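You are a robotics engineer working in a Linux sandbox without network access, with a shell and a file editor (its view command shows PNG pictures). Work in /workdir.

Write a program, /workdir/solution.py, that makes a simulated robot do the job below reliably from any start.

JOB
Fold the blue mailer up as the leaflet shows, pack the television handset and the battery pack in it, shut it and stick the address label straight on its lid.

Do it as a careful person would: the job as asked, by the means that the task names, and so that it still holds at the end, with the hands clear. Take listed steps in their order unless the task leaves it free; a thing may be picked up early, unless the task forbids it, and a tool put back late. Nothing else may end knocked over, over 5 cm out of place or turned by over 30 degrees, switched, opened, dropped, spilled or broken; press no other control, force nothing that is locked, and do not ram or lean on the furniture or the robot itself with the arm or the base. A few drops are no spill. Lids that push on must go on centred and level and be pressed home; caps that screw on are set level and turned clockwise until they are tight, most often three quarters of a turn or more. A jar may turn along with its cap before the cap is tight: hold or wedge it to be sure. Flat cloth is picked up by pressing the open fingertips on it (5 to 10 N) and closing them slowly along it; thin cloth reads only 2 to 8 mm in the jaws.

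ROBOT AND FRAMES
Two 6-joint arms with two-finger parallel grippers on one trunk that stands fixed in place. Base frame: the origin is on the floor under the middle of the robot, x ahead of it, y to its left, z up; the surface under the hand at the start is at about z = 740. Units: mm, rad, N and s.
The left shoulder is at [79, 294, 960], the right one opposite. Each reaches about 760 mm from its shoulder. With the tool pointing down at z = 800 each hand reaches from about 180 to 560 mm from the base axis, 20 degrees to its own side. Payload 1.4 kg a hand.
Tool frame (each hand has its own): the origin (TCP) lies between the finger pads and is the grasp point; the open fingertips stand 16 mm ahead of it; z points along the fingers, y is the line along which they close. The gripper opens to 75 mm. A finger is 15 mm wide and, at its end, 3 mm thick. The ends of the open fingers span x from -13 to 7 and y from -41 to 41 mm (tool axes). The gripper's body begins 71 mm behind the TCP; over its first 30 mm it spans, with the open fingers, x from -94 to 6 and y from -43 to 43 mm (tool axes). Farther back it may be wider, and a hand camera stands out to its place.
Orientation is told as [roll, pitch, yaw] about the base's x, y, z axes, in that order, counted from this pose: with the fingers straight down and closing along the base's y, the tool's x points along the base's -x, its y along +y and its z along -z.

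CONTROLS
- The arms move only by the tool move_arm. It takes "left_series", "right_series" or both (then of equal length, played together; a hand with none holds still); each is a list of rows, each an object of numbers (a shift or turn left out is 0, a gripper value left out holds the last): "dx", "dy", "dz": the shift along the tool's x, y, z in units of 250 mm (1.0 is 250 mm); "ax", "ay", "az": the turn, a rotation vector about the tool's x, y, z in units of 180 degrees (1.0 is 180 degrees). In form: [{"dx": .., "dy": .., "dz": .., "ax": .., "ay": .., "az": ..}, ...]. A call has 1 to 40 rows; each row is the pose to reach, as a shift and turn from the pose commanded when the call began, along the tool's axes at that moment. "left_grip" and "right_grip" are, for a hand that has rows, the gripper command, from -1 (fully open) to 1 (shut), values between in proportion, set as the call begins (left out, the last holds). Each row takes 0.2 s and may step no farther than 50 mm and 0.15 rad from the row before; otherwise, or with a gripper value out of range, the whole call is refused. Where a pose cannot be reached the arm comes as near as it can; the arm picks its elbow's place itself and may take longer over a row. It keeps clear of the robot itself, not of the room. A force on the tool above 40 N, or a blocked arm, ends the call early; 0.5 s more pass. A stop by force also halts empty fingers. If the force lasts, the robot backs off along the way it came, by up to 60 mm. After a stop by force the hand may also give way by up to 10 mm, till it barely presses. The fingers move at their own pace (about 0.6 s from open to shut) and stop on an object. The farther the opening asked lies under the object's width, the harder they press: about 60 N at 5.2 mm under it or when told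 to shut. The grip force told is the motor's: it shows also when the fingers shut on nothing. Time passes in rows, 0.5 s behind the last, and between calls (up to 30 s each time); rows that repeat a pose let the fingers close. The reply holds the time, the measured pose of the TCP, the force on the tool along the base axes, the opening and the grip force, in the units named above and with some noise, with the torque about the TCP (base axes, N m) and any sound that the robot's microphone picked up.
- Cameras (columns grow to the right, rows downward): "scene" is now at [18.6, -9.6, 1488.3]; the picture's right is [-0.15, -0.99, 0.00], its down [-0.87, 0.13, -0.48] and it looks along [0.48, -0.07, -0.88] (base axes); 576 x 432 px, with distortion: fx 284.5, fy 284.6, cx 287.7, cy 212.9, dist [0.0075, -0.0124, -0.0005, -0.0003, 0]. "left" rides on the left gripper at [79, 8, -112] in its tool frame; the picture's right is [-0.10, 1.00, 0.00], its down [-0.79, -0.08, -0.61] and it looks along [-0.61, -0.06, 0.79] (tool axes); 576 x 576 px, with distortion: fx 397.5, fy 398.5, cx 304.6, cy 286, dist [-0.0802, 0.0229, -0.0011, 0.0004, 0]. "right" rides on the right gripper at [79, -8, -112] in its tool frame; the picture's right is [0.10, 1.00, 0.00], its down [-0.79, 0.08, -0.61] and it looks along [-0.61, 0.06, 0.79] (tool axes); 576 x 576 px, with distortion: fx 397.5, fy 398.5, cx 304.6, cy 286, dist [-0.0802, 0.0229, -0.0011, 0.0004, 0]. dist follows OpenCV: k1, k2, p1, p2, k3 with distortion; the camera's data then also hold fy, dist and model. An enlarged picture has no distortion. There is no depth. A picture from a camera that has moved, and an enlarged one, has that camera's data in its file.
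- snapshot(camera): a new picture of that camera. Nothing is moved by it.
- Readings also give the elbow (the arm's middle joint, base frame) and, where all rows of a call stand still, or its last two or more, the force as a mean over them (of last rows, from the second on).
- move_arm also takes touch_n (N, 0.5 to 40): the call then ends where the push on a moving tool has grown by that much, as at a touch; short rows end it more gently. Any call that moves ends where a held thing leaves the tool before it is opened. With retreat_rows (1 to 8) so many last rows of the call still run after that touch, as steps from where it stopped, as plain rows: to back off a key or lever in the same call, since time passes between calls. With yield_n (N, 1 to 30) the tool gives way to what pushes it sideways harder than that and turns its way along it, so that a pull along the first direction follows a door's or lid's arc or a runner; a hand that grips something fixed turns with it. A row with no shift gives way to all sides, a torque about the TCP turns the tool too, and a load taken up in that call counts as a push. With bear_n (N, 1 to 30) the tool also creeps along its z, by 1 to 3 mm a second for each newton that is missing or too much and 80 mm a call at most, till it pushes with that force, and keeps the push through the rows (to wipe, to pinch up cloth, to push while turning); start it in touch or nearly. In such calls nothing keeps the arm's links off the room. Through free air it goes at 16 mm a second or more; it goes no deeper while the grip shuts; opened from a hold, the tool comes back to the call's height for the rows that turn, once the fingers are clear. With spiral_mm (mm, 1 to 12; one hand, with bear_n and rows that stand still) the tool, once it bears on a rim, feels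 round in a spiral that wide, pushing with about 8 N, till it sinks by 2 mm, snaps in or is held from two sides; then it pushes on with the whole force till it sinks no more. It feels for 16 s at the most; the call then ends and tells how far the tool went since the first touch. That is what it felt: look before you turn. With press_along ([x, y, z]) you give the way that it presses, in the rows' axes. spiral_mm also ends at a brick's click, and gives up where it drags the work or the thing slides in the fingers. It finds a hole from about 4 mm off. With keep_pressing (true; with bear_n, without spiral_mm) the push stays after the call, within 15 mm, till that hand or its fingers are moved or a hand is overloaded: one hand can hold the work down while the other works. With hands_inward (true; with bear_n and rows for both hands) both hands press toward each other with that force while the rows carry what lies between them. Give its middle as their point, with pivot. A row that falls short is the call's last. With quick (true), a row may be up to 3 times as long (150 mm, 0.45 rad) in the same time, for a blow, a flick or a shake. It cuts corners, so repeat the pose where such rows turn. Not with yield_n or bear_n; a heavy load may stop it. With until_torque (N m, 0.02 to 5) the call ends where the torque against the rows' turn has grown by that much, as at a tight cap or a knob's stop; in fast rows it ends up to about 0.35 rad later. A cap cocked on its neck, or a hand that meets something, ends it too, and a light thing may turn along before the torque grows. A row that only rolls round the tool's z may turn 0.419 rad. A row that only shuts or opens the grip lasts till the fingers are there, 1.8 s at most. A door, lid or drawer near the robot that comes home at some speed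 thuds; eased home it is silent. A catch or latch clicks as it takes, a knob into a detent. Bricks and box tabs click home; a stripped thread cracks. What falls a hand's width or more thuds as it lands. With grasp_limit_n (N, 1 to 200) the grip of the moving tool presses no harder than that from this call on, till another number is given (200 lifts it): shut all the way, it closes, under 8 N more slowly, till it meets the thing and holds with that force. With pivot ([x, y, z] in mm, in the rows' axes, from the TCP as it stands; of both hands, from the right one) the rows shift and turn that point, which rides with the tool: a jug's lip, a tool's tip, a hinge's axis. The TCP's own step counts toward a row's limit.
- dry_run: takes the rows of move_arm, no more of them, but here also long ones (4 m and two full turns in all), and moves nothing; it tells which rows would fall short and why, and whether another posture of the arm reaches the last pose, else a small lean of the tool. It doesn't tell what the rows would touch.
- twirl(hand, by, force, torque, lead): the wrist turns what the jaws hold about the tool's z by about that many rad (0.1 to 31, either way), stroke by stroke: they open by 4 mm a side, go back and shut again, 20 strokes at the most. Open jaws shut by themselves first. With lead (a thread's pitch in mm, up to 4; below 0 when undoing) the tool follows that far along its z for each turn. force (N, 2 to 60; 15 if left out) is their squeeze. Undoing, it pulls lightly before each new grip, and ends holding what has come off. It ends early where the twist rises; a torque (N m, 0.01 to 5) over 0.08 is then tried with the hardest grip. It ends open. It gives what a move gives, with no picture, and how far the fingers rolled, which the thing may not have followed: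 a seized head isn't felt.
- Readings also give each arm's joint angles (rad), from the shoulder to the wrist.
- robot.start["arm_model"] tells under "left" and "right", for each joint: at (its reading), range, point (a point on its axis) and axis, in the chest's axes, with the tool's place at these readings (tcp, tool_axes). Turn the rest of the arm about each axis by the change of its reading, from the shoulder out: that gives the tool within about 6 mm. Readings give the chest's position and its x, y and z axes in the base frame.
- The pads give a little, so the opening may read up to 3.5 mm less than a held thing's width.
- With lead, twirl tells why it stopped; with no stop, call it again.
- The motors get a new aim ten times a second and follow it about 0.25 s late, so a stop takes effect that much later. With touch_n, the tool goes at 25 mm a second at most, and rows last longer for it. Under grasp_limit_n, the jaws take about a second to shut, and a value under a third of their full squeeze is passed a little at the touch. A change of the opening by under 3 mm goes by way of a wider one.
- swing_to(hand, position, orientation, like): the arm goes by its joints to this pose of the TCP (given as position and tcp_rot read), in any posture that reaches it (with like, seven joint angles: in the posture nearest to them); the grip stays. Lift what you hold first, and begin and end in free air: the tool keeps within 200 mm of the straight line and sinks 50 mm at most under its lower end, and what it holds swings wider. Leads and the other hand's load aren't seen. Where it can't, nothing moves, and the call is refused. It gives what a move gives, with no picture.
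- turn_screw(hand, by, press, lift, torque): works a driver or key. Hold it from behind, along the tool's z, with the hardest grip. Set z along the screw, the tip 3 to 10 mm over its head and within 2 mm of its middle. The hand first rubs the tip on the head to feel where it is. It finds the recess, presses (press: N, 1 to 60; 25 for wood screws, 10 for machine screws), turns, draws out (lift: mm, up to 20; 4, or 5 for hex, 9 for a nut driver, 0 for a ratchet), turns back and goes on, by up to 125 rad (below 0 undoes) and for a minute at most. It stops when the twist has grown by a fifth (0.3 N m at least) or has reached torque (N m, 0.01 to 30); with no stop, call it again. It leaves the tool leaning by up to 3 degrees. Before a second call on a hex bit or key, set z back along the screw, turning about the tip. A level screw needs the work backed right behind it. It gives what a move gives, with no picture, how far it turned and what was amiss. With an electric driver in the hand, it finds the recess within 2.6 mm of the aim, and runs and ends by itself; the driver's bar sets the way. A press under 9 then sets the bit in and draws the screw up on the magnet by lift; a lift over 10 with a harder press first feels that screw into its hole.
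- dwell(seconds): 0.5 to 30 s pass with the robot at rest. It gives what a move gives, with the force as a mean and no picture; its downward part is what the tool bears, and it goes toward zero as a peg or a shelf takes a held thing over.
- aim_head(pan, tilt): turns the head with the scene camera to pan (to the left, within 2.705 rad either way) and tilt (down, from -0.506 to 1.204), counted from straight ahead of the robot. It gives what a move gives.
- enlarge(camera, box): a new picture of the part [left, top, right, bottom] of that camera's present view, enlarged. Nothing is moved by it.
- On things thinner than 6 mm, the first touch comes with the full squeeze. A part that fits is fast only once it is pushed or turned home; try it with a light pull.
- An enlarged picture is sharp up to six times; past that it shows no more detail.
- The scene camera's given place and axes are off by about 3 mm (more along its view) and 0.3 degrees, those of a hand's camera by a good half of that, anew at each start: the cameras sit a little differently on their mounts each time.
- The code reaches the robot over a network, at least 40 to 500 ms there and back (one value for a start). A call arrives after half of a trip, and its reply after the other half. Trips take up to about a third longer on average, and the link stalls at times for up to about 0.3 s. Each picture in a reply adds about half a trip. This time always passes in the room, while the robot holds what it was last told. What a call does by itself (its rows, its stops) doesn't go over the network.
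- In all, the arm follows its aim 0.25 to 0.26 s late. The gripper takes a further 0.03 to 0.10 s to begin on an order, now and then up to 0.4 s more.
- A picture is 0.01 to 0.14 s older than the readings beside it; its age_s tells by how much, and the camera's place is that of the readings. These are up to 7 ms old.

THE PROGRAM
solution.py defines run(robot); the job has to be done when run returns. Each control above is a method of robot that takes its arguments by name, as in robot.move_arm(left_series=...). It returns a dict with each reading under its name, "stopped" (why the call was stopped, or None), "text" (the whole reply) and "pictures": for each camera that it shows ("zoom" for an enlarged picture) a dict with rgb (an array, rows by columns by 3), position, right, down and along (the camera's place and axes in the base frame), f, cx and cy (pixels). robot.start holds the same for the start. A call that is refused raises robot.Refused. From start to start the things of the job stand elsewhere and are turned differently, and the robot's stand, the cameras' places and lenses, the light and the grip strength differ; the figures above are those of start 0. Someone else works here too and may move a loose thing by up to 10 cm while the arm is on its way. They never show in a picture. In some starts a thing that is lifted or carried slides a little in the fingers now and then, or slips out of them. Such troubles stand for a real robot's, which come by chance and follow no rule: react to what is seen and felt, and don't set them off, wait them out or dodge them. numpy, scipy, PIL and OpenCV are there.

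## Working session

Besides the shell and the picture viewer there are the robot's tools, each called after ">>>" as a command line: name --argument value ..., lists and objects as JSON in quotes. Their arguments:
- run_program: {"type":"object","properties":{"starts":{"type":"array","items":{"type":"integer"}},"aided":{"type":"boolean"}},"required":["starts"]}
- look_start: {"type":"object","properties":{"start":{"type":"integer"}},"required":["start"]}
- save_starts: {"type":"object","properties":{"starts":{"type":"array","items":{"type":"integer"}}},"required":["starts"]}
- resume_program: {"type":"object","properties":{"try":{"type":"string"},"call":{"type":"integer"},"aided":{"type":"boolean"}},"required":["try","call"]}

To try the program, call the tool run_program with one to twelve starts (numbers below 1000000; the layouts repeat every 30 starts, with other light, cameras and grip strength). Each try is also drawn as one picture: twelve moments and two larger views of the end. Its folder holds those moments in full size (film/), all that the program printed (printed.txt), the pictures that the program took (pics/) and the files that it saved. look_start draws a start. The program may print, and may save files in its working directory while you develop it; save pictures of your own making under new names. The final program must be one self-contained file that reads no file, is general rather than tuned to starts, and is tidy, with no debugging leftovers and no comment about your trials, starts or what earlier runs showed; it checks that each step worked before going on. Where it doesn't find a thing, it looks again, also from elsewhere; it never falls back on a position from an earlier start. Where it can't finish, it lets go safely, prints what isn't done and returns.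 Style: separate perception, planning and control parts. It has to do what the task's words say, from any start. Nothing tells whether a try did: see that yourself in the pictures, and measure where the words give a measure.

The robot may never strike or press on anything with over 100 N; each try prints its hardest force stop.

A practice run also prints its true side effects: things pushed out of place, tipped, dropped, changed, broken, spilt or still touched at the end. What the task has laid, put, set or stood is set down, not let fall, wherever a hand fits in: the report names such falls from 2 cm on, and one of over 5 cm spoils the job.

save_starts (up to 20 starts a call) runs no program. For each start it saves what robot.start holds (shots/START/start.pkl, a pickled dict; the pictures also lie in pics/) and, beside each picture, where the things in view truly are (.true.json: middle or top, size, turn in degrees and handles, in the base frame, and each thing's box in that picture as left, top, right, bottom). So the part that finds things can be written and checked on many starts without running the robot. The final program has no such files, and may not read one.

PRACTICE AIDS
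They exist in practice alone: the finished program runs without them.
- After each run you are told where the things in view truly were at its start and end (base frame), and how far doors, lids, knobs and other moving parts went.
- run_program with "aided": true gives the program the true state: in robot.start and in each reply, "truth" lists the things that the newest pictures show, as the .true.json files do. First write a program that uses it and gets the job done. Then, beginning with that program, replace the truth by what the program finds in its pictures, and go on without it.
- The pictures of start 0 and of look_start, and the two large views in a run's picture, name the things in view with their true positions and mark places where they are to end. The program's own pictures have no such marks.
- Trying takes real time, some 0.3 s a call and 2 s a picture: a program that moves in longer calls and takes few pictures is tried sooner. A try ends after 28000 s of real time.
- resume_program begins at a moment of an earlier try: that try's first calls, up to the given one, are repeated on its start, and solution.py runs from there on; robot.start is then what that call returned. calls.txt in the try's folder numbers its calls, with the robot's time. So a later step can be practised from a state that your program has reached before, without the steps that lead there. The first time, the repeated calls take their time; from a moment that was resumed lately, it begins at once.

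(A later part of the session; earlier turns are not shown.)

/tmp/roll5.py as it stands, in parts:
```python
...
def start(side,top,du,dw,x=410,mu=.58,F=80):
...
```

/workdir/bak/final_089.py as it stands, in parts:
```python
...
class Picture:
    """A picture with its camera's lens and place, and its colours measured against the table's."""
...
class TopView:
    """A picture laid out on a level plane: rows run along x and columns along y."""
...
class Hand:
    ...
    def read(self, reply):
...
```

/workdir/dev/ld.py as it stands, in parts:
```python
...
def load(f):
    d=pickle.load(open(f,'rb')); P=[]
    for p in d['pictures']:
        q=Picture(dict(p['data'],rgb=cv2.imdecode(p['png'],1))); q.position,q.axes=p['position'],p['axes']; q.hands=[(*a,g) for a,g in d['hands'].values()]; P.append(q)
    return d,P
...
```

View /workdir/pics/s.png

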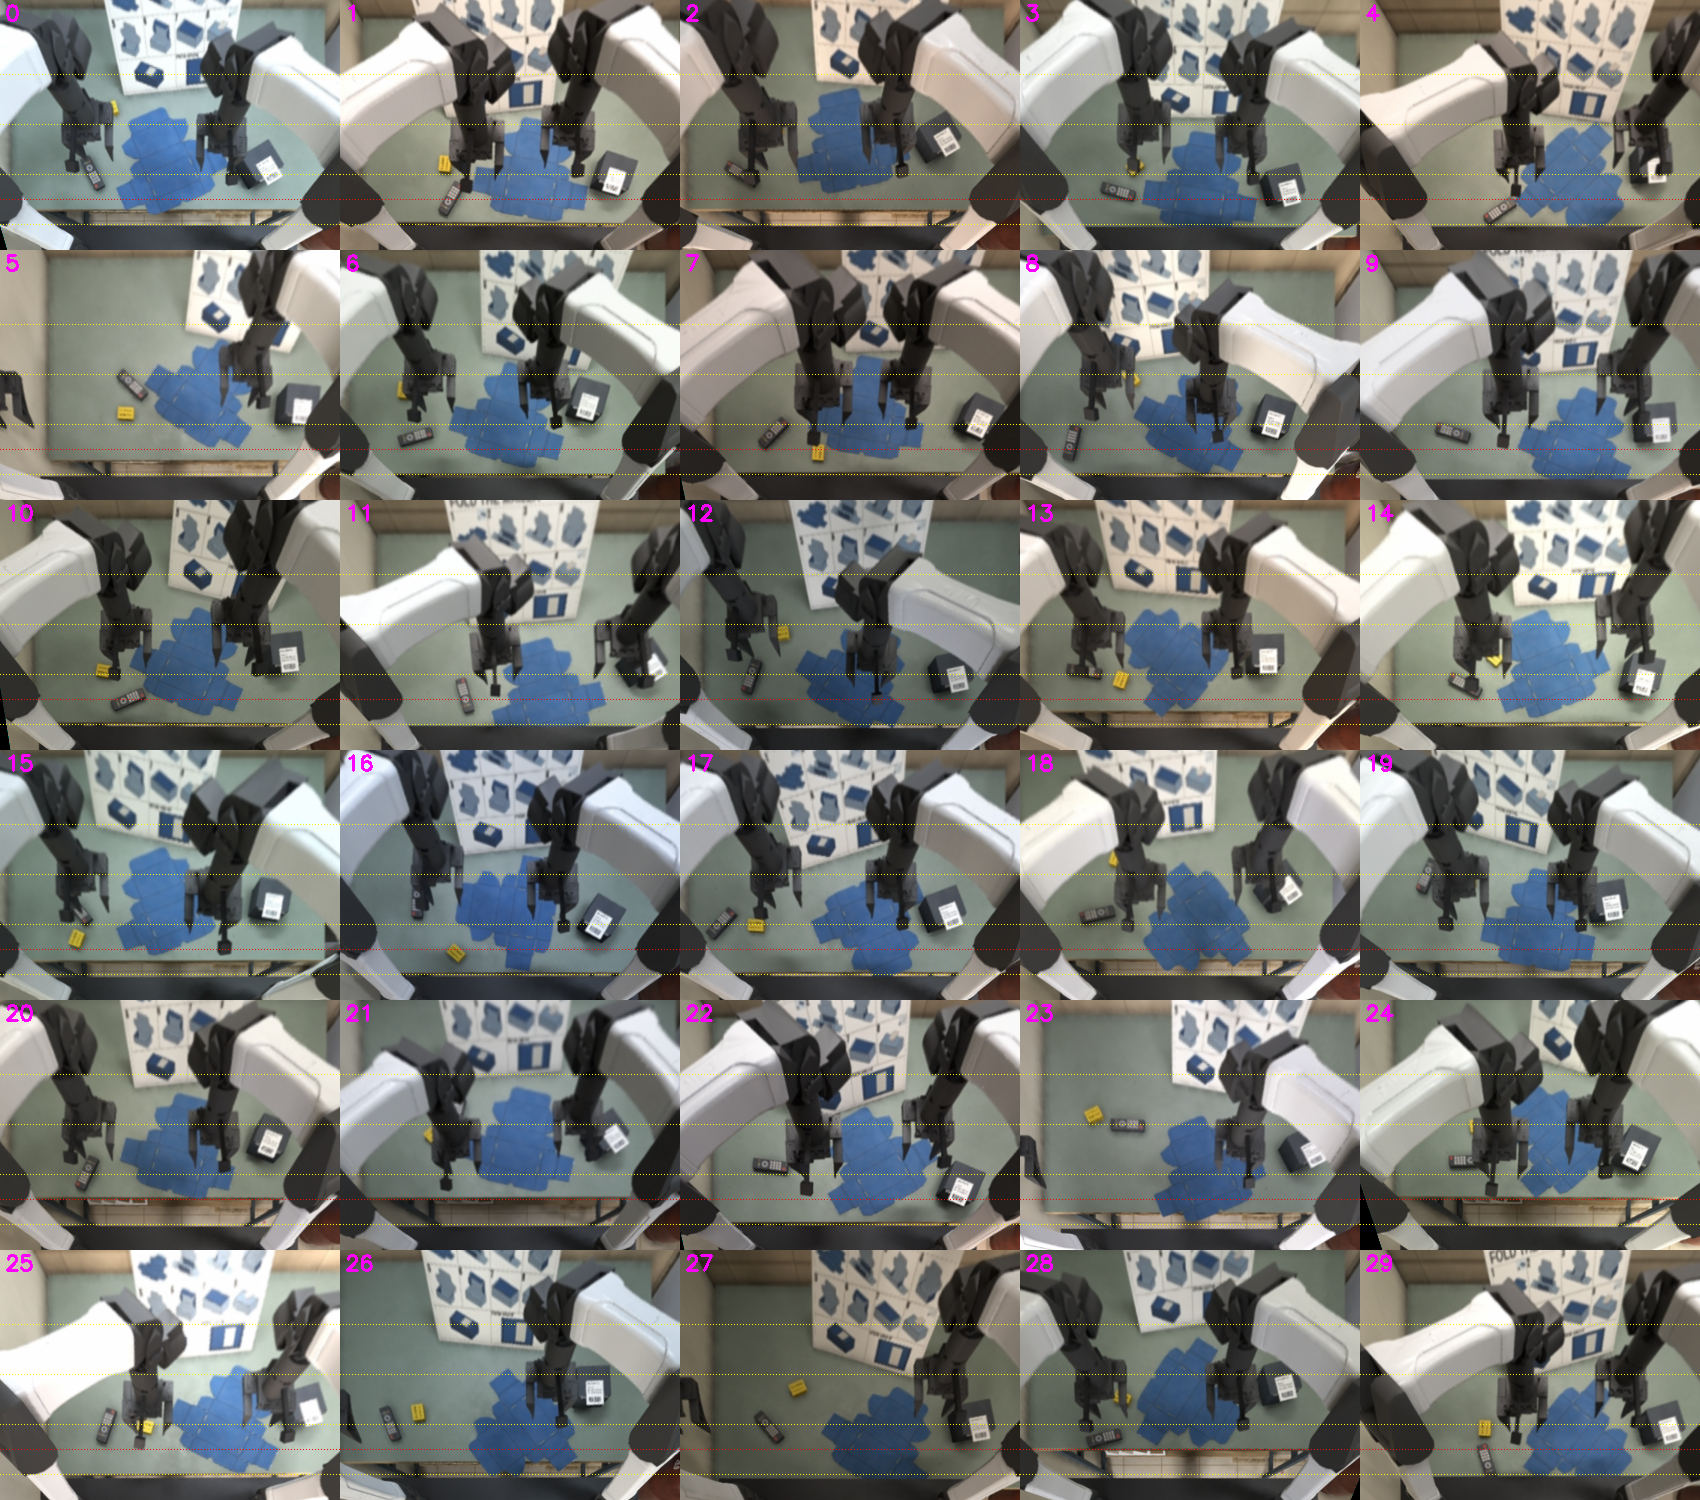

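View /workdir/runs/089_start21/film.png

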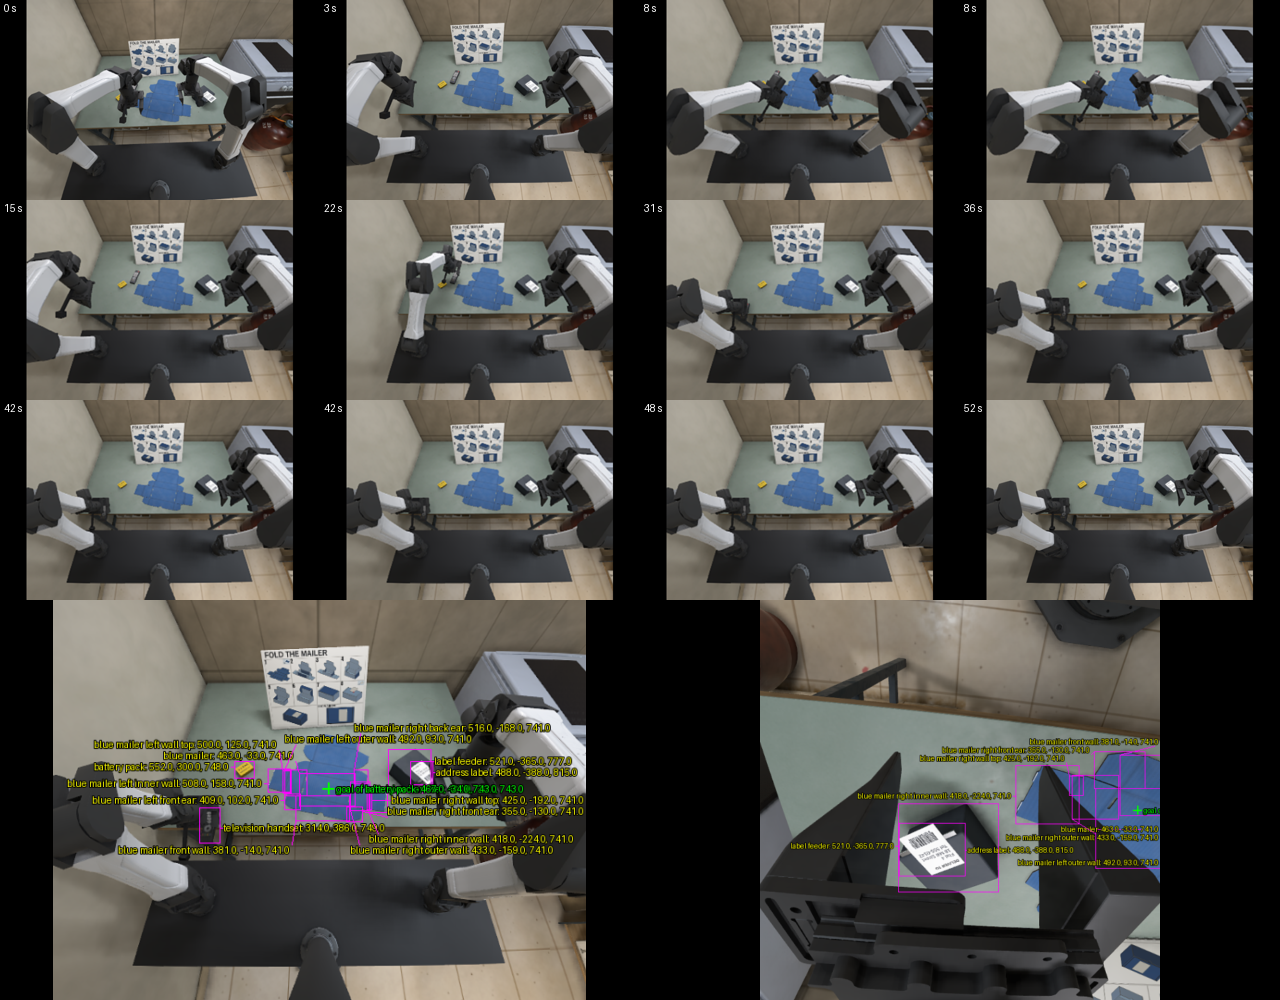

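```bash
cd /workdir; cat runs/089_start21/printed.txt; cut -c1-220 runs/089_start21/calls.txt | tail -45; cat /tmp/b3.py
```

```text
Trying again: a hand could not follow its way.
Trying again: a hand could not follow its way.
Trying again: a hand could not follow its way.
Trying again: a hand could not follow its way.
Giving up, as a hand could not follow its way. Not done: fold the tray, pack it, shut it, label it.
1 1.2 s aim_head
2 3.1 s move_arm
3 3.2 s snapshot
4 3.7 s enlarge
5 6.2 s move_arm
6 6.3 s snapshot
7 6.6 s snapshot
8 8.3 s move_arm
9 8.4 s snapshot
10 8.7 s snapshot
11 10.4 s move_arm
12 10.5 s snapshot
13 10.8 s snapshot
14 13.1 s move_arm
15 13.2 s enlarge
16 15.3 s move_arm
17 15.4 s enlarge
18 16.7 s move_arm
19 16.8 s enlarge
20 20.0 s move_arm
21 20.1 s snapshot
22 21.8 s move_arm
23 22.0 s snapshot
24 24.3 s move_arm
25 26.8 s move_arm
26 31.2 s move_arm
27 32.7 s move_arm
28 33.6 s move_arm
29 35.0 s move_arm
30 36.4 s move_arm
31 37.2 s move_arm
32 38.6 s move_arm
33 39.5 s move_arm
34 40.3 s move_arm
35 41.8 s move_arm
36 42.6 s move_arm
37 43.5 s move_arm
38 44.9 s move_arm
39 45.8 s move_arm
40 46.7 s move_arm
41 48.1 s move_arm
42 49.0 s move_arm
43 50.4 s move_arm
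44 51.3 s move_arm
45 52.1 s move_arm
exec(open('/workdir/dev/ld.py').read())
os.chdir('/tmp')
sim,j=kin(WORK_PLACE,{}); DEV['job']=j
j.mailer=Mailer(Place(384,-11,-67),dict.fromkeys(PANELS,0.0))
for thing,yaws in((BATTERY,(180,200,225,250)),(HANDSET,(180,210,240,270))):
    print(thing.name)
    for y in (100,200,290,400,500):
        o=[]
        for x in (580,620,650,675,700,725,750):
            s=[]
            for yaw in yaws:
                g=j.choose_grasp(Place(x,y,yaw),WIDTHS[thing],PITCHES); s.append(f'{g.pitch:3d}' if g else '  -')
            o.append(''.join(s))
        print(y,' |'.join(o),flush=True)
```

```bash
cd /workdir; cat > solution.py <<'E'
def run(robot):
    print(robot.start["text"])
E
sed -n 1,200p dev/dev.py | head -120
```

```text
# ---- development helpers (never part of the final file) ----
import os, pickle, time
np.set_printoptions(precision=1, suppress=True, linewidth=200)
TRUTHNAME = {'front': 'front wall', 'back': 'back wall', 'lid': 'lid', 'flap': 'tuck flap'}
SHORT = {'front': 'F', 'back': 'B', 'lid': 'L', 'flap': 'T'}
for s_, w_ in ((1, 'right'), (-1, 'left')):
    for k_, t_, a_ in (('front ear', 'front ear', 'fe'), ('back ear', 'back ear', 'be'), ('wing', 'lid wing', 'w'), ('outer', 'outer wall', 'o'), ('top', 'wall top', 't'), ('inner', 'inner wall', 'i')):
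        TRUTHNAME[k_, s_] = w_ + ' ' + t_; SHORT[k_, s_] = w_[0].upper() + a_
DEV = {'n': 0, 'truth': {}, 'file': None, 'place': None, 'tag': '', 'echo': False}
def log(*a):
    line = ' '.join(str(x) for x in a)
    if DEV['echo']: print(line); return
    if DEV['file'] is None: DEV['file'] = open('log.txt', 'w')
    DEV['file'].write(line + '\n'); DEV['file'].flush()
def take_truth(reply):
    for t in reply.get('truth') or []: DEV['truth'][t['name']] = dict(t, n=DEV['n'])
def true_angles():
    return {k: DEV['truth'].get('blue mailer ' + n, {'now': 0.0})['now'] for k, n in TRUTHNAME.items()}
def true_place(name='blue mailer'):
    t = DEV['truth'][name]; return Place(t['centre'][0], t['centre'][1], t['yaw'])
def angle_text(A): return ' '.join(f'{SHORT[k]}={a:.0f}' + '?' * (DEV['truth'].get('blue mailer ' + TRUTHNAME[k], {}).get('n', 0) < DEV['n'] - DEV.get('age', 0)) for k, a in A.items() if abs(a) > 1.5)
def truth_text():
    if 'blue mailer' not in DEV['truth']: return ''
    p = true_place(); return f"box({p.x:.0f},{p.y:.0f},{p.yaw:.0f},t{DEV['truth']['blue mailer'].get('tilt')}) " + angle_text(true_angles())
def trace(body, name, reply):
    import sys
    DEV['n'] += 1; take_truth(reply)
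    f = sys._getframe(2); names = []
    while f and len(names) < 2:
        if f.f_code.co_name not in ('go', 'call', 'wait', '<lambda>', '<listcomp>', '<dictcomp>', 'move'): names.append(f.f_code.co_name)
        f = f.f_back
    o = f"[{DEV['n']}] {'<'.join(names)}"
    if 'left_position' in reply:
        P = DEV['place'] or Place(0, 0, 0); o += f" t={reply['t']:.0f}"
        for h in body.hands.values():
            if np.linalg.norm(h.read_tcp - getattr(h, 'logged', 0)) > 1.5 or abs(h.gap - getattr(h, 'lgap', 0)) > 1.5:
                o += f" |{h.name[0]}{P.local(h.point()).round().astype(int)} P{(h.push() @ P.axes).round(1)} g{h.gap:.0f}"+(f" plan{P.local(h.way.point+h.way.axes@(TIP-h.way.at)).round().astype(int)}{(h.way.force@P.axes).round().astype(int)}" if DEV.get('plan') else ''); h.logged = h.read_tcp; h.lgap = h.gap
        for line in reply['text'].split('\n'):
            if line and not line.startswith(('t:', 'left_', 'right_', 'chest', 'head', 'left joints', 'right joints', 'stops so far')): o += '\n      > ' + line[:200]
    quiet = DEV.get('quiet') and any(q in names[0] for q in DEV['quiet']) and '>' not in o
    if reply.get('truth') and not quiet:
        now = truth_text().split(); o += ' ' + ' '.join(x for x in now if x not in DEV.get('last', ()) and x[-1] != '?'); DEV['last'] = [x.rstrip('?') for x in now]
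    if type(body.robot).__name__ == 'Sim': o += '   ' + body.robot.contacts()
    if not quiet: log(o.rstrip())
def guarded(f):
    def run(robot):
        import traceback
        t0 = time.time(); take_truth(robot.start)
        try: f(robot)
        except Exception as e: log(traceback.format_exc()); print('EXC', repr(e)[:150])
        log('real time', round(time.time() - t0))
    return run
def enc(x, memo):
    t = type(x)
    if t.__name__ in ('Thing',): return ('@thing', x.name)
    if isinstance(x, tuple) and hasattr(x, '_fields'): return ('@nt', t.__name__, [enc(v, memo) for v in x])
    if t is set: return ('@set', [enc(v, memo) for v in x])
    if t in (list, tuple): return t(enc(v, memo) for v in x)
    if t is dict: return ('@dict', [(enc(k, memo), enc(v, memo)) for k, v in x.items()])
    if globals().get(t.__name__) is t and hasattr(x, '__dict__'):
        if id(x) in memo: return ('@ref', id(x))
        memo[id(x)] = 1
        return ('@obj', t.__name__, id(x), {k: enc(v, memo) for k, v in vars(x).items() if k not in ('robot', 'go') and not (t.__name__ == 'Picture' and k in ('rgb', 'blue', 'green', 'light', 'raw'))})
    return x
def dec(x, memo):
    if type(x) is tuple and x and isinstance(x[0], str):
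        if x[0] == '@thing': return [t for t in (HANDSET, BATTERY, LABEL, FEEDER) if t.name == x[1]][0]
        if x[0] == '@nt': return globals()[x[1]](*[dec(v, memo) for v in x[2]])
        if x[0] == '@dict': return {dec(k, memo): dec(v, memo) for k, v in x[1]}
        if x[0] == '@set': return {dec(v, memo) for v in x[1]}
        if x[0] == '@ref': return memo[x[1]]
        if x[0] == '@obj' and x[1] == 'Counter': return Counter()
        if x[0] == '@obj':
            o = memo[x[2]] = object.__new__(globals()[x[1]]); o.__dict__.update({k: dec(v, memo) for k, v in x[3].items()}); return o
    if type(x) in (list, tuple): return type(x)(dec(v, memo) for v in x)
    return x
def checkpoint(job, name):
    if type(job.body.robot).__name__ == 'Sim': return
    job.body.wait(0.5)
    pickle.dump((enc(job, {}), DEV['n'], DEV['truth']), open(f'ck_{name}.pkl', 'wb')); log(f"=== checkpoint {name} at call {DEV['n']}"); print('ck', name, DEV['n'])
def restore(robot, run, name):
    import glob
    x, DEV['n'], DEV['truth'] = pickle.load(open(glob.glob(f'/workdir/runs/{run}*/ck_{name}.pkl')[0], 'rb'))
    job = dec(x, {}); [setattr(h,'lead',np.zeros(6)) for h in job.hands.values()]; job.body.robot = robot; job.body.clicks = 0; DEV['job'] = job; job.go = job.body.go; DEV['place'] = job.mailer.place; take_truth(robot.start)
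    for h in job.hands.values():
        before = h.read_tcp; h.read(robot.start); log('restored', h.name, h.read_tcp - before)
    return job
BALLS=np.array([[93, 1, -121, 8], [89, 0, -35, 6], [-20, -16, -60, 17], [24, -106, -93, -6], [-44, -3, -216, 43], [-152, -44, -94, -6], [-114, 85, -103, -10], [-148, -5, -29, -31], [-118, -8, -197, 25], [-118, 0, -165, 32], [-80, -30, -28, 2], [18, 6, -155, 19], [-56, -27, -180, 14], [-173, -79, -72, -14], [-96, 16, -75, 8], [-32, 5, -176, 31], [-54, -4, -30, 10], [-88, -47, -76, 4]],float); BLINK=[5, 5, 5, 5, 5, 5, 5, 5, 4, 4, 5, 2, 4, 2, 5, 5, 5, 5]
def link_frames(arm,q):
    total,shift,out=np.eye(3),np.zeros(3),[]
    for point,axis,angle in zip(arm.points,arm.axes,q-arm.home):
        step=rotation(axis*angle); shift=shift+total@(point-step@point); total=total@step
        M=np.eye(4); M[:3,:3]=total; M[:3,3]=shift; out.append(M)
    return np.array(out)
def balls(arm,q,cache={}):
    key=arm.points[0,1]>0
    if key not in cache:
        T=np.eye(4); T[:3,3],T[:3,:3]=arm.pose(np.zeros(6)); cache[key]=np.linalg.inv(link_frames(arm,np.zeros(6)))@T
    M=(link_frames(arm,q)@cache[key])[BLINK]; return np.einsum('kij,kj->ki',M[:,:3,:3],BALLS[:,:3])+M[:,:3,3]
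def arms_gap(a,b):
    D=np.linalg.norm(a[:,None]-b[None],axis=2)-BALLS[:,3][:,None]-BALLS[:,3][None]; i,j=np.unravel_index(D.argmin(),D.shape)
    return D.min(),f'{BLINK[i]}{BALLS[i,:3].astype(int).tolist()}>{BLINK[j]}{BALLS[j,:3].astype(int).tolist()}'.replace(' ','')
def check_rows(body,rows):
    worst={}; q={s:h.arm.solve(h.told.tcp,h.told.axes,h.told.goal)[0] for s,h in body.hands.items()}
    for i in range(0,len(next(iter(rows.values())))):
        for s in rows:
            r=rows[s][i]; h=body.hands[s]; q[s]=h.arm.solve(r.tcp,r.axes,q[s])[0]
            for k,x in((h.name+' trunk',trunk_gap(r.tcp,r.axes)+8),(h.name+' joint',np.degrees(np.minimum(q[s]-h.arm.low,h.arm.high-q[s]).min())*4)):
                if x<worst.get(k,(8,))[0]: worst[k]=(round(x),i)
        x,w=arms_gap(*(balls(body.hands[s].arm,q[s]) for s in(LEFT,RIGHT)))
        if x<worst.get('arms',(8,))[0]: worst['arms']=(round(x),i,w)
    if worst: log('   NEAR',worst)
```

>>> resume_program --try "089_start21" --call 26

```text
start 21: the program ran to its end; ended at 31 s after 0 calls; force stops 0; side effects: order handset is still touched; picture: runs/091_start21/film.png
truly, at the start (base frame, mm): blue mailer middle [463.0, -33.0, 741.0], turned -103.0 degrees; television handset middle [629.0, 204.0, 749.0], turned 165.0 degrees; blue mailer inside top [467.0, -34.0, 743.0], turned -103.0 degrees; battery pack middle [552.0, 300.0, 748.0], turned -48.0 degrees; address label middle [488.0, -388.0, 815.0], turned -54.0 degrees; blue mailer right front ear middle [355.0, -130.0, 741.0], turned to -0.0 degrees (shut 90.0, open 0.0); blue mailer right wall top middle [425.0, -192.0, 741.0], turned to 0.0 degrees (shut 90.0, open 0.0); blue mailer right inner wall middle [418.0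, -224.0, 741.0], turned to 0.0 degrees (shut 90.0, open 0.0); blue mailer right outer wall middle [433.0, -159.0, 741.0], turned to -0.0 degrees (shut 90.0, open 0.0); blue mailer left front ear middle [409.0, 102.0, 741.0], turned to -0.0 degrees (shut 90.0, open 0.0); blue mailer front wall middle [381.0, -14.0, 741.0], turned to 0.0 degrees (shut 90.0, open 0.0); blue mailer right back ear middle [516.0, -168.0, 741.0], turned to 0.0 degrees (shut 90.0, open 0.0); blue mailer left outer wall middle [492.0, 93.0, 741.0], turned to -0.0 degrees (shut 90.0, open 0.0); blue mailer left wall top middle [500.0, 125.0, 741.0], turned to 0.0 degrees (shut 90.0, open 0.0); blue mailer left inner wall middle [508.0, 158.0, 741.0], turned to 0.0 degrees (shut 90.0, open 0.0); label feeder middle [521.0, -365.0, 777.0], turned -54.0 degrees
truly, at the end (base frame, mm): blue mailer middle [463.0, -33.0, 741.0], turned -103.0 degrees; television handset middle [314.0, 386.0, 750.0], turned -179.0 degrees; blue mailer inside top [467.0, -34.0, 743.0], turned -103.0 degrees; battery pack middle [552.0, 300.0, 748.0], turned -48.0 degrees; address label middle [488.0, -388.0, 815.0], turned -54.0 degrees; blue mailer left front ear middle [409.0, 102.0, 741.0], turned to -0.0 degrees (shut 90.0, open 0.0); blue mailer left inner wall middle [508.0, 158.0, 741.0], turned to 0.0 degrees (shut 90.0, open 0.0); blue mailer left wall top middle [500.0, 125.0, 741.0], turned to 0.0 degrees (shut 90.0, open 0.0); blue mailer right inner wall middle [418.0, -224.0, 741.0], turned to 0.0 degrees (shut 90.0, open 0.0); blue mailer right wall top middle [425.0, -192.0, 741.0], turned to 0.0 degrees (shut 90.0, open 0.0); blue mailer right front ear middle [355.0, -130.0, 741.0], turned to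 -0.0 degrees (shut 90.0, open 0.0); blue mailer left outer wall middle [492.0, 93.0, 741.0], turned to -0.0 degrees (shut 90.0, open 0.0); label feeder middle [521.0, -365.0, 777.0], turned -54.0 degrees; blue mailer right outer wall middle [433.0, -159.0, 741.0], turned to -0.0 degrees (shut 90.0, open 0.0); blue mailer right back ear middle [516.0, -168.0, 741.0], turned to 0.0 degrees (shut 90.0, open 0.0); blue mailer front wall middle [381.0, -14.0, 741.0], turned to 0.0 degrees (shut 90.0, open 0.0)
truly, parts that move: blue mailer right front ear turns from 90 (shut) to 0 (open) degrees: -0 at the start, -0 to -0 on the way, -0 at the end; blue mailer right wall top turns from 90 (shut) to 0 (open) degrees: 0 at the start, 0 to 0 on the way, 0 at the end; blue mailer right inner wall turns from 90 (shut) to 0 (open) degrees: 0 at the start, 0 to 0 on the way, 0 at the end; blue mailer right outer wall turns from 90 (shut) to 0 (open) degrees: -0 at the start, -0 to -0 on the way, -0 at the end; blue mailer left front ear turns from 90 (shut) to 0 (open) degrees: -0 at the start, -0 to -0 on the way, -0 at the end; blue mailer front wall turns from 90 (shut) to 0 (open) degrees: 0 at the start, 0 to 0 on the way, 0 at the end; blue mailer right back ear turns from 90 (shut) to 0 (open) degrees: 0 at the start, 0 to 0 on the way, 0 at the end; blue mailer left outer wall turns from 90 (shut) to 0 (open) degrees: -0 at the start, -0 to -0 on the way, -0 at the end
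t: 31.2
left_position: [309.4, 382.0, 752.6]
left_tcp_rot: [0.007, -0.408, 0.008]
left_wrist_force: [-1.1, -2.2, 0.1]
left_torque: [0.03, -0.08, 0.01]
left_finger_gap: 41.1
left_grasp_force: 37.7
left_joint angles: [-0.347, 0.276, 0.0, 2.62, -0.141, 1.445, -0.312]
left_elbow: [146.3, 333.3, 1212.7]
left hand out of reach, approached as far as the arm can: row 19 (row 19: the arm would meet the robot's body; short by 5.0 mm and 0.017 rad)
right_position: [253.4, -329.7, 998.4]
right_tcp_rot: [-0.002, 0.003, -0.003]
right_wrist_force: [-1.9, 1.1, -0.7]
right_torque: [0.01, -0.02, 0.03]
right_finger_gap: 0.0
right_grasp_force: 36.6
right_joint angles: [-0.122, -0.12, 0.0, 1.866, 1.4, 1.573, -0.12]
right_elbow: [49.2, -299.2, 1223.8]
left joints allow a turn about the tool's z of: [1.745, -2.618]
chest position: [0.1, 0.0, 959.9]
chest axes: [[1.0, 0.0, 0.0], [0.0, 1.0, 0.0], [0.0, 0.0, 1.0]]
head pan, tilt: [0.0, 1.072]
```

```bash
cd /workdir; cp bak/final_089.py solution.py; cat src/h_label.py; sed -n 38,70p dev/h.py; cat /tmp/s2.py; cat > /tmp/e2.py <<'E'
exec(open('/workdir/dev/ld.py').read())
import json
def table_edge(picture):
    view = TopView(picture, 0, 2.0, (150, -450), (420, 450))
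    share = (view.table | view.card).mean(1)
    bare = np.flatnonzero(share < share.max() / 2)
    return share, view.points[bare.max(initial=0), 0, 0]
for s in range(30):
    st=pickle.load(open(f'/workdir/shots/{s}/start.pkl','rb'))
    sh,e=table_edge(Picture(st['pictures']['scene']))
    print(s,e,''.join(str(min(int(x*10),9)) for x in sh[::2]))
E
python3 /tmp/e2.py; ls runs/089_start20/pics | head; cat runs/089_start20/pics/*003*json
```

```text
    # ---- the label ----

    def choose_label_grasp(self, label):
        """A grasp that the right hand reaches both at the feeder and at the box, and the box's place."""
        slack = self.hands[RIGHT].slack
        for grasp, place in label_grasps():
            ways = on_label(label, grasp)
            ways += [ways[-1].moved(70 * UP)]
            ways += [laying_label(Mailer(replace(place, yaw=place.yaw + off), {}), grasp, slope)
                     for off in (-7, 7) for slope in (46, 10)]
            if all(slack(way) > 6 for way in ways):
                return grasp, place
        raise Setback("the label is out of reach")

    def turn_box(self, goal):
        points = {side: vec(76 * side, 0, LABEL_SPOT[2]) for side in SIDES}
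        self.slide([self.mailer.place, goal], partial(dragging, points, 26))

    def take_label(self, label, grasp, rise):
        before, behind, under, lifting, shut = on_label(label, grasp, rise)
        self.go({RIGHT: [before.moved(UP * 40), before]}, {RIGHT: LABEL_GAPS[grasp.pitch]}, step=45, free=True)
        self.go({RIGHT: [behind, under.moved(rows=4), under.moved(rows=2), lifting.moved(rows=6)]}, step=10)
        self.go({}, {RIGHT: 29})
        self.go({RIGHT: [shut.toward(lifting, 0.3).moved(rows=2)]}, {RIGHT: 16})
        self.pinched = grasp
        with suppress(Setback):
            self.go({RIGHT: [shut.moved(rows=4)]}, {RIGHT: 0}, grasp_limit_n=200)
        self.body.insist({RIGHT: [shut.moved(label.axes @ vec(24, 0, 75))]}, {RIGHT: 0}, step=7)

    def lay_label(self):
        """Set the label's far end on the lid, roll it down and pin it while the fingers leave."""
        mailer, grasp, back = self.mailer, self.pinched, self.mailer.place.axes @ -V
        above = laying_label(mailer, grasp, 46)
        pin = mailer.way(LABEL_SPOT + vec(-8, 18, 0), tool(-U, 48, unit(U - 0.3 * V)))
        self.go({RIGHT: [above.moved(UP * 45), above.moved(UP * 22)]}, free=True)
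        self.go({RIGHT: [above.moved(UP * 12)], LEFT: [pin.moved(mailer.place.axes @ vec(-110, 30, 60))]},
                {LEFT: 0}, free=True)
        self.pinched = None
        self.go({RIGHT: [above] + [laying_label(mailer, grasp, slope) for slope in between(46, 11, 8)]}, step=5)
        self.go({LEFT: [pin.moved(UP * 22)]}, free=True)
        self.bear({LEFT: pin}, 7)
        way = self.hands[RIGHT].way
        self.body.insist({RIGHT: [way.moved(rows=3)]}, {RIGHT: 14})
        self.body.insist({RIGHT: [way.moved(back * 26), way.moved(back * 36 + UP * 25)]}, step=6)
        self.lift_off(SIDES, 35)

    def stick_label(self, grasp):
        label = self.things.pop(LABEL)
        self.go({RIGHT: [on_label(label, grasp)[0].moved(UP * 50)]}, {RIGHT: OPEN}, step=45, free=True)
        picture = self.eyes.hand(RIGHT)
        seen = find_thing(picture, LABEL, label)
        if seen and seen.distance(label) > 35:
            raise Setback("the label is no longer where it was")
        label, rise = label_rise(picture, seen) if seen else (self.locate(LABEL), 0.0)
        log("   rise", rise)  # DEV
        self.things.pop(LABEL, None)
        self.take_label(label, grasp, rise)
        self.lay_label()

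    def rub_label(self):
        """Hold the box and stroke the label down, lane by lane from its far end."""
        holder, ways = rubbing(self.mailer, self.label)
        self.reach({LEFT: holder.moved(UP * 16), RIGHT: ways[0].moved(UP * 16)}, dict.fromkeys(SIDES, 0))
        self.bear({LEFT: holder, RIGHT: ways[0]})
        self.go({RIGHT: ways}, step=12)
        self.lift_off(SIDES)
        self.rubbed = True
def scan(tag,angles,f,places):
    """plan a step without physics at several places; print the worst margins"""
    global log
    old=log; out=[]
    for P in places:
        near={}
        def log(*a):
            if str(a[0]).strip()=='NEAR':
                for k,v in a[1].items():
                    if v[0]<near.get(k,(99,))[0]: near[k]=v
        try: sim,j=kin(Place(*P),angles); f(j); r=''
        except Setback as e: r=str(e)[4:]
        out.append(f"{P}: {r} "+' '.join(f'{k}={v[0]}'+(' '+v[2] if len(v)>2 else '') for k,v in near.items()))
    log=old; print(tag,' | '.join(out))
exec(open('/workdir/dev/ld.py').read())
import traceback,sys
os.chdir('/tmp')
sim,j=kin(FLAT_PLACE,{}); DEV['job']=j; j.take_stock=lambda p:0
near={}; WY={}
_cr=check_rows
def check_rows(body,rows):
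    _cr(body,rows); f=sys._getframe(2)
    while f.f_code.co_name in('go','insist','reach','bear','lift_off','<lambda>'): f=f.f_back
    for s in rows:
        y=max(-s*body.hands[s].arm.chain(r.goal)[2][2:,1].min() if s>0 else body.hands[s].arm.chain(r.goal)[2][2:,1].max() for r in rows[s][len(rows[s])//3:])
        e=round(np.degrees(min(body.hands[s].arm.solve(r.tcp,r.axes,r.goal)[0][2] for r in rows[s])))
        if e<50: k=HAND_NAME[s]+' elbow '+f.f_code.co_name; WY[k]=min(WY.get(k,99),e)
        if s<0 and y>400: WY[f.f_code.co_name]=max(WY.get(f.f_code.co_name,0),round(y))
def log(*a):
    if str(a[0]).strip()=='NEAR':
        for k,v in a[1].items(): near[k]=min(near.get(k,99),v[0])
    elif str(a[0]).startswith(('---','!!!')): print(str(a[0]).split('(')[0],*a[1:],end=' ')
def look(expected={}):
    j.withdraw(); j.mailer.angles.update(expected|held_by(j.locked))
    if expected.get(('inner',1),0)==90 or expected.get(('inner',-1),0)==90: j.body.clicks=2
    if "label" in STEP[0] and LABEL not in j.things: j.label=Place(22,0,0)
    print(near or '',WY or ''); near.clear(); WY.clear()
j.look=look; LP=Place(400,-420,200); STEP=['']
j.locate=lambda t:j.things.setdefault(t,LP if t is LABEL else Place(385,378,180)); find_thing=lambda p,t,n=None:n; label_rise=lambda p,l:(l,0.0); j.eyes.hand=lambda s:None
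Hand.push=lambda s:s.way.force*3
def grip(side): j.holder=side; j.reach({side:on_side_wall(j.mailer,side,80)},{side:44})
j.grip_tray=grip
def fetch(t): j.packed.add(t)
j.fetch=fetch
for c in(j.next_fold,j.next_packing,j.next_shutting,j.next_labelling):
    STEP[0]=c.__name__
    try: j.work_through(c)
    except Exception: traceback.print_exc()
print('press lid'); j.mailer=Mailer(SHUT_PLACE,j.mailer.angles); j.press_lid(); print(near)
print('pack battery')
j.mailer=Mailer(WORK_PLACE,{**j.mailer.angles,'lid':-35}); j.park()
def take(thing,place,across,pitches):
    g=j.choose_grasp(place,across,pitches); j.go({LEFT:[on_thing(place.origin,g,42)]},free=True); return place,g
j.take=take
_go=j.go
def go(w,*a,**k):
    _go(w,*a,**k); print('   ',j.mailer.place.local(j.hands[LEFT].point()).round(),j.hands[LEFT].way.force@j.mailer.place.axes)
j.go=go
j.pack(BATTERY,Place(385,378,180))
0 260.0 00000000000000000000000000008999999999999999999999888777776666666666
1 206.0 00000000000000299999999999988999999999999988777777777777788887777666
2 260.0 00000000000000000000000000008999999999999999999999999998888888888888
3 188.0 00000000006999999999999999999998888887777666666667777777677777777777
4 190.0 00000000001889988888888888888888888899999999999999889999999888887888
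5 258.0 00000000000000000000000000039999999999999999999999999999999999999988
6 202.0 00000000000003999999999999999999999999999999988888888888999999998877
7 208.0 00000000000000099999999999998899998999988888888888888888888888888888
8 206.0 00000000000000099999999999999999999999999999999888777777777777777776
9 178.0 00000000999999999999999999999999999999999999888887777777778888888888
10 206.0 00000000000000299999999999999998988888888889999999999999999888777777
11 192.0 00000000000899999999999999999999999999999988888888888888999999988888
12 200.0 00000000000006999999999999999999999999999998887777777777777766666665
13 254.0 00000000000000000000000000299999999999999999999999999998988776666666
14 206.0 00000000000000089999999999999999999999998888887777777777777788888888
15 256.0 00000000000000000000000000099999999999888888888888888888999998887766
16 208.0 00000000000000099999999999999999998899999999998888888888777777777777
17 210.0 00000000000000139999999999999999999999999999999999999998887777666666
18 260.0 00000000000000000000111122226999999999999999999999999999999999988888
19 252.0 00000000000000000001111222599999999999999999999999999999998888888877
20 308.0 00000000000000000000000000000000000000008999999898999999999999999998
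21 308.0 00000000000000000000000000000000000000007999999999999999889999999999
22 210.0 00000000000000049999999999999888888888888888888888888888888888877766
23 248.0 00000000000000000000011118999999999999999999999999999999999999999998
24 310.0 00000000000000000000000000000000000000003999999999999999999988887777
25 202.0 00000000000004899999999999999999999999999999898888999888888877777777
26 252.0 00000000000000011112222223799999999999999999999999999999999999999888
27 182.0 00000000499999999999999999999999999999999999998888888888888888888888
28 302.0 00000000000000000000000000000000000000099988888888888888888888888889
29 192.0 00000000000788888888888888888888888888888888888888888888887787777777
000_left.json
000_left.png
000_right.json
000_right.png
000_scene.json
000_scene.png
003_scene.json
003_scene.png
004_zoom.json
004_zoom.png
{"position": [19.2, -0.0, 1488.2], "right": [-0.0005, -1.0, 0.0], "down": [-0.8768, 0.0005, -0.4808], "along": [0.4808, -0.0002, -0.8768], "f": 261.6, "cx": 287.7, "cy": 212.9, "fy": 261.7, "dist": [0.0075, -0.0124, -0.0005, -0.0003, 0], "model": "radial", "age_s": 0.036}
```

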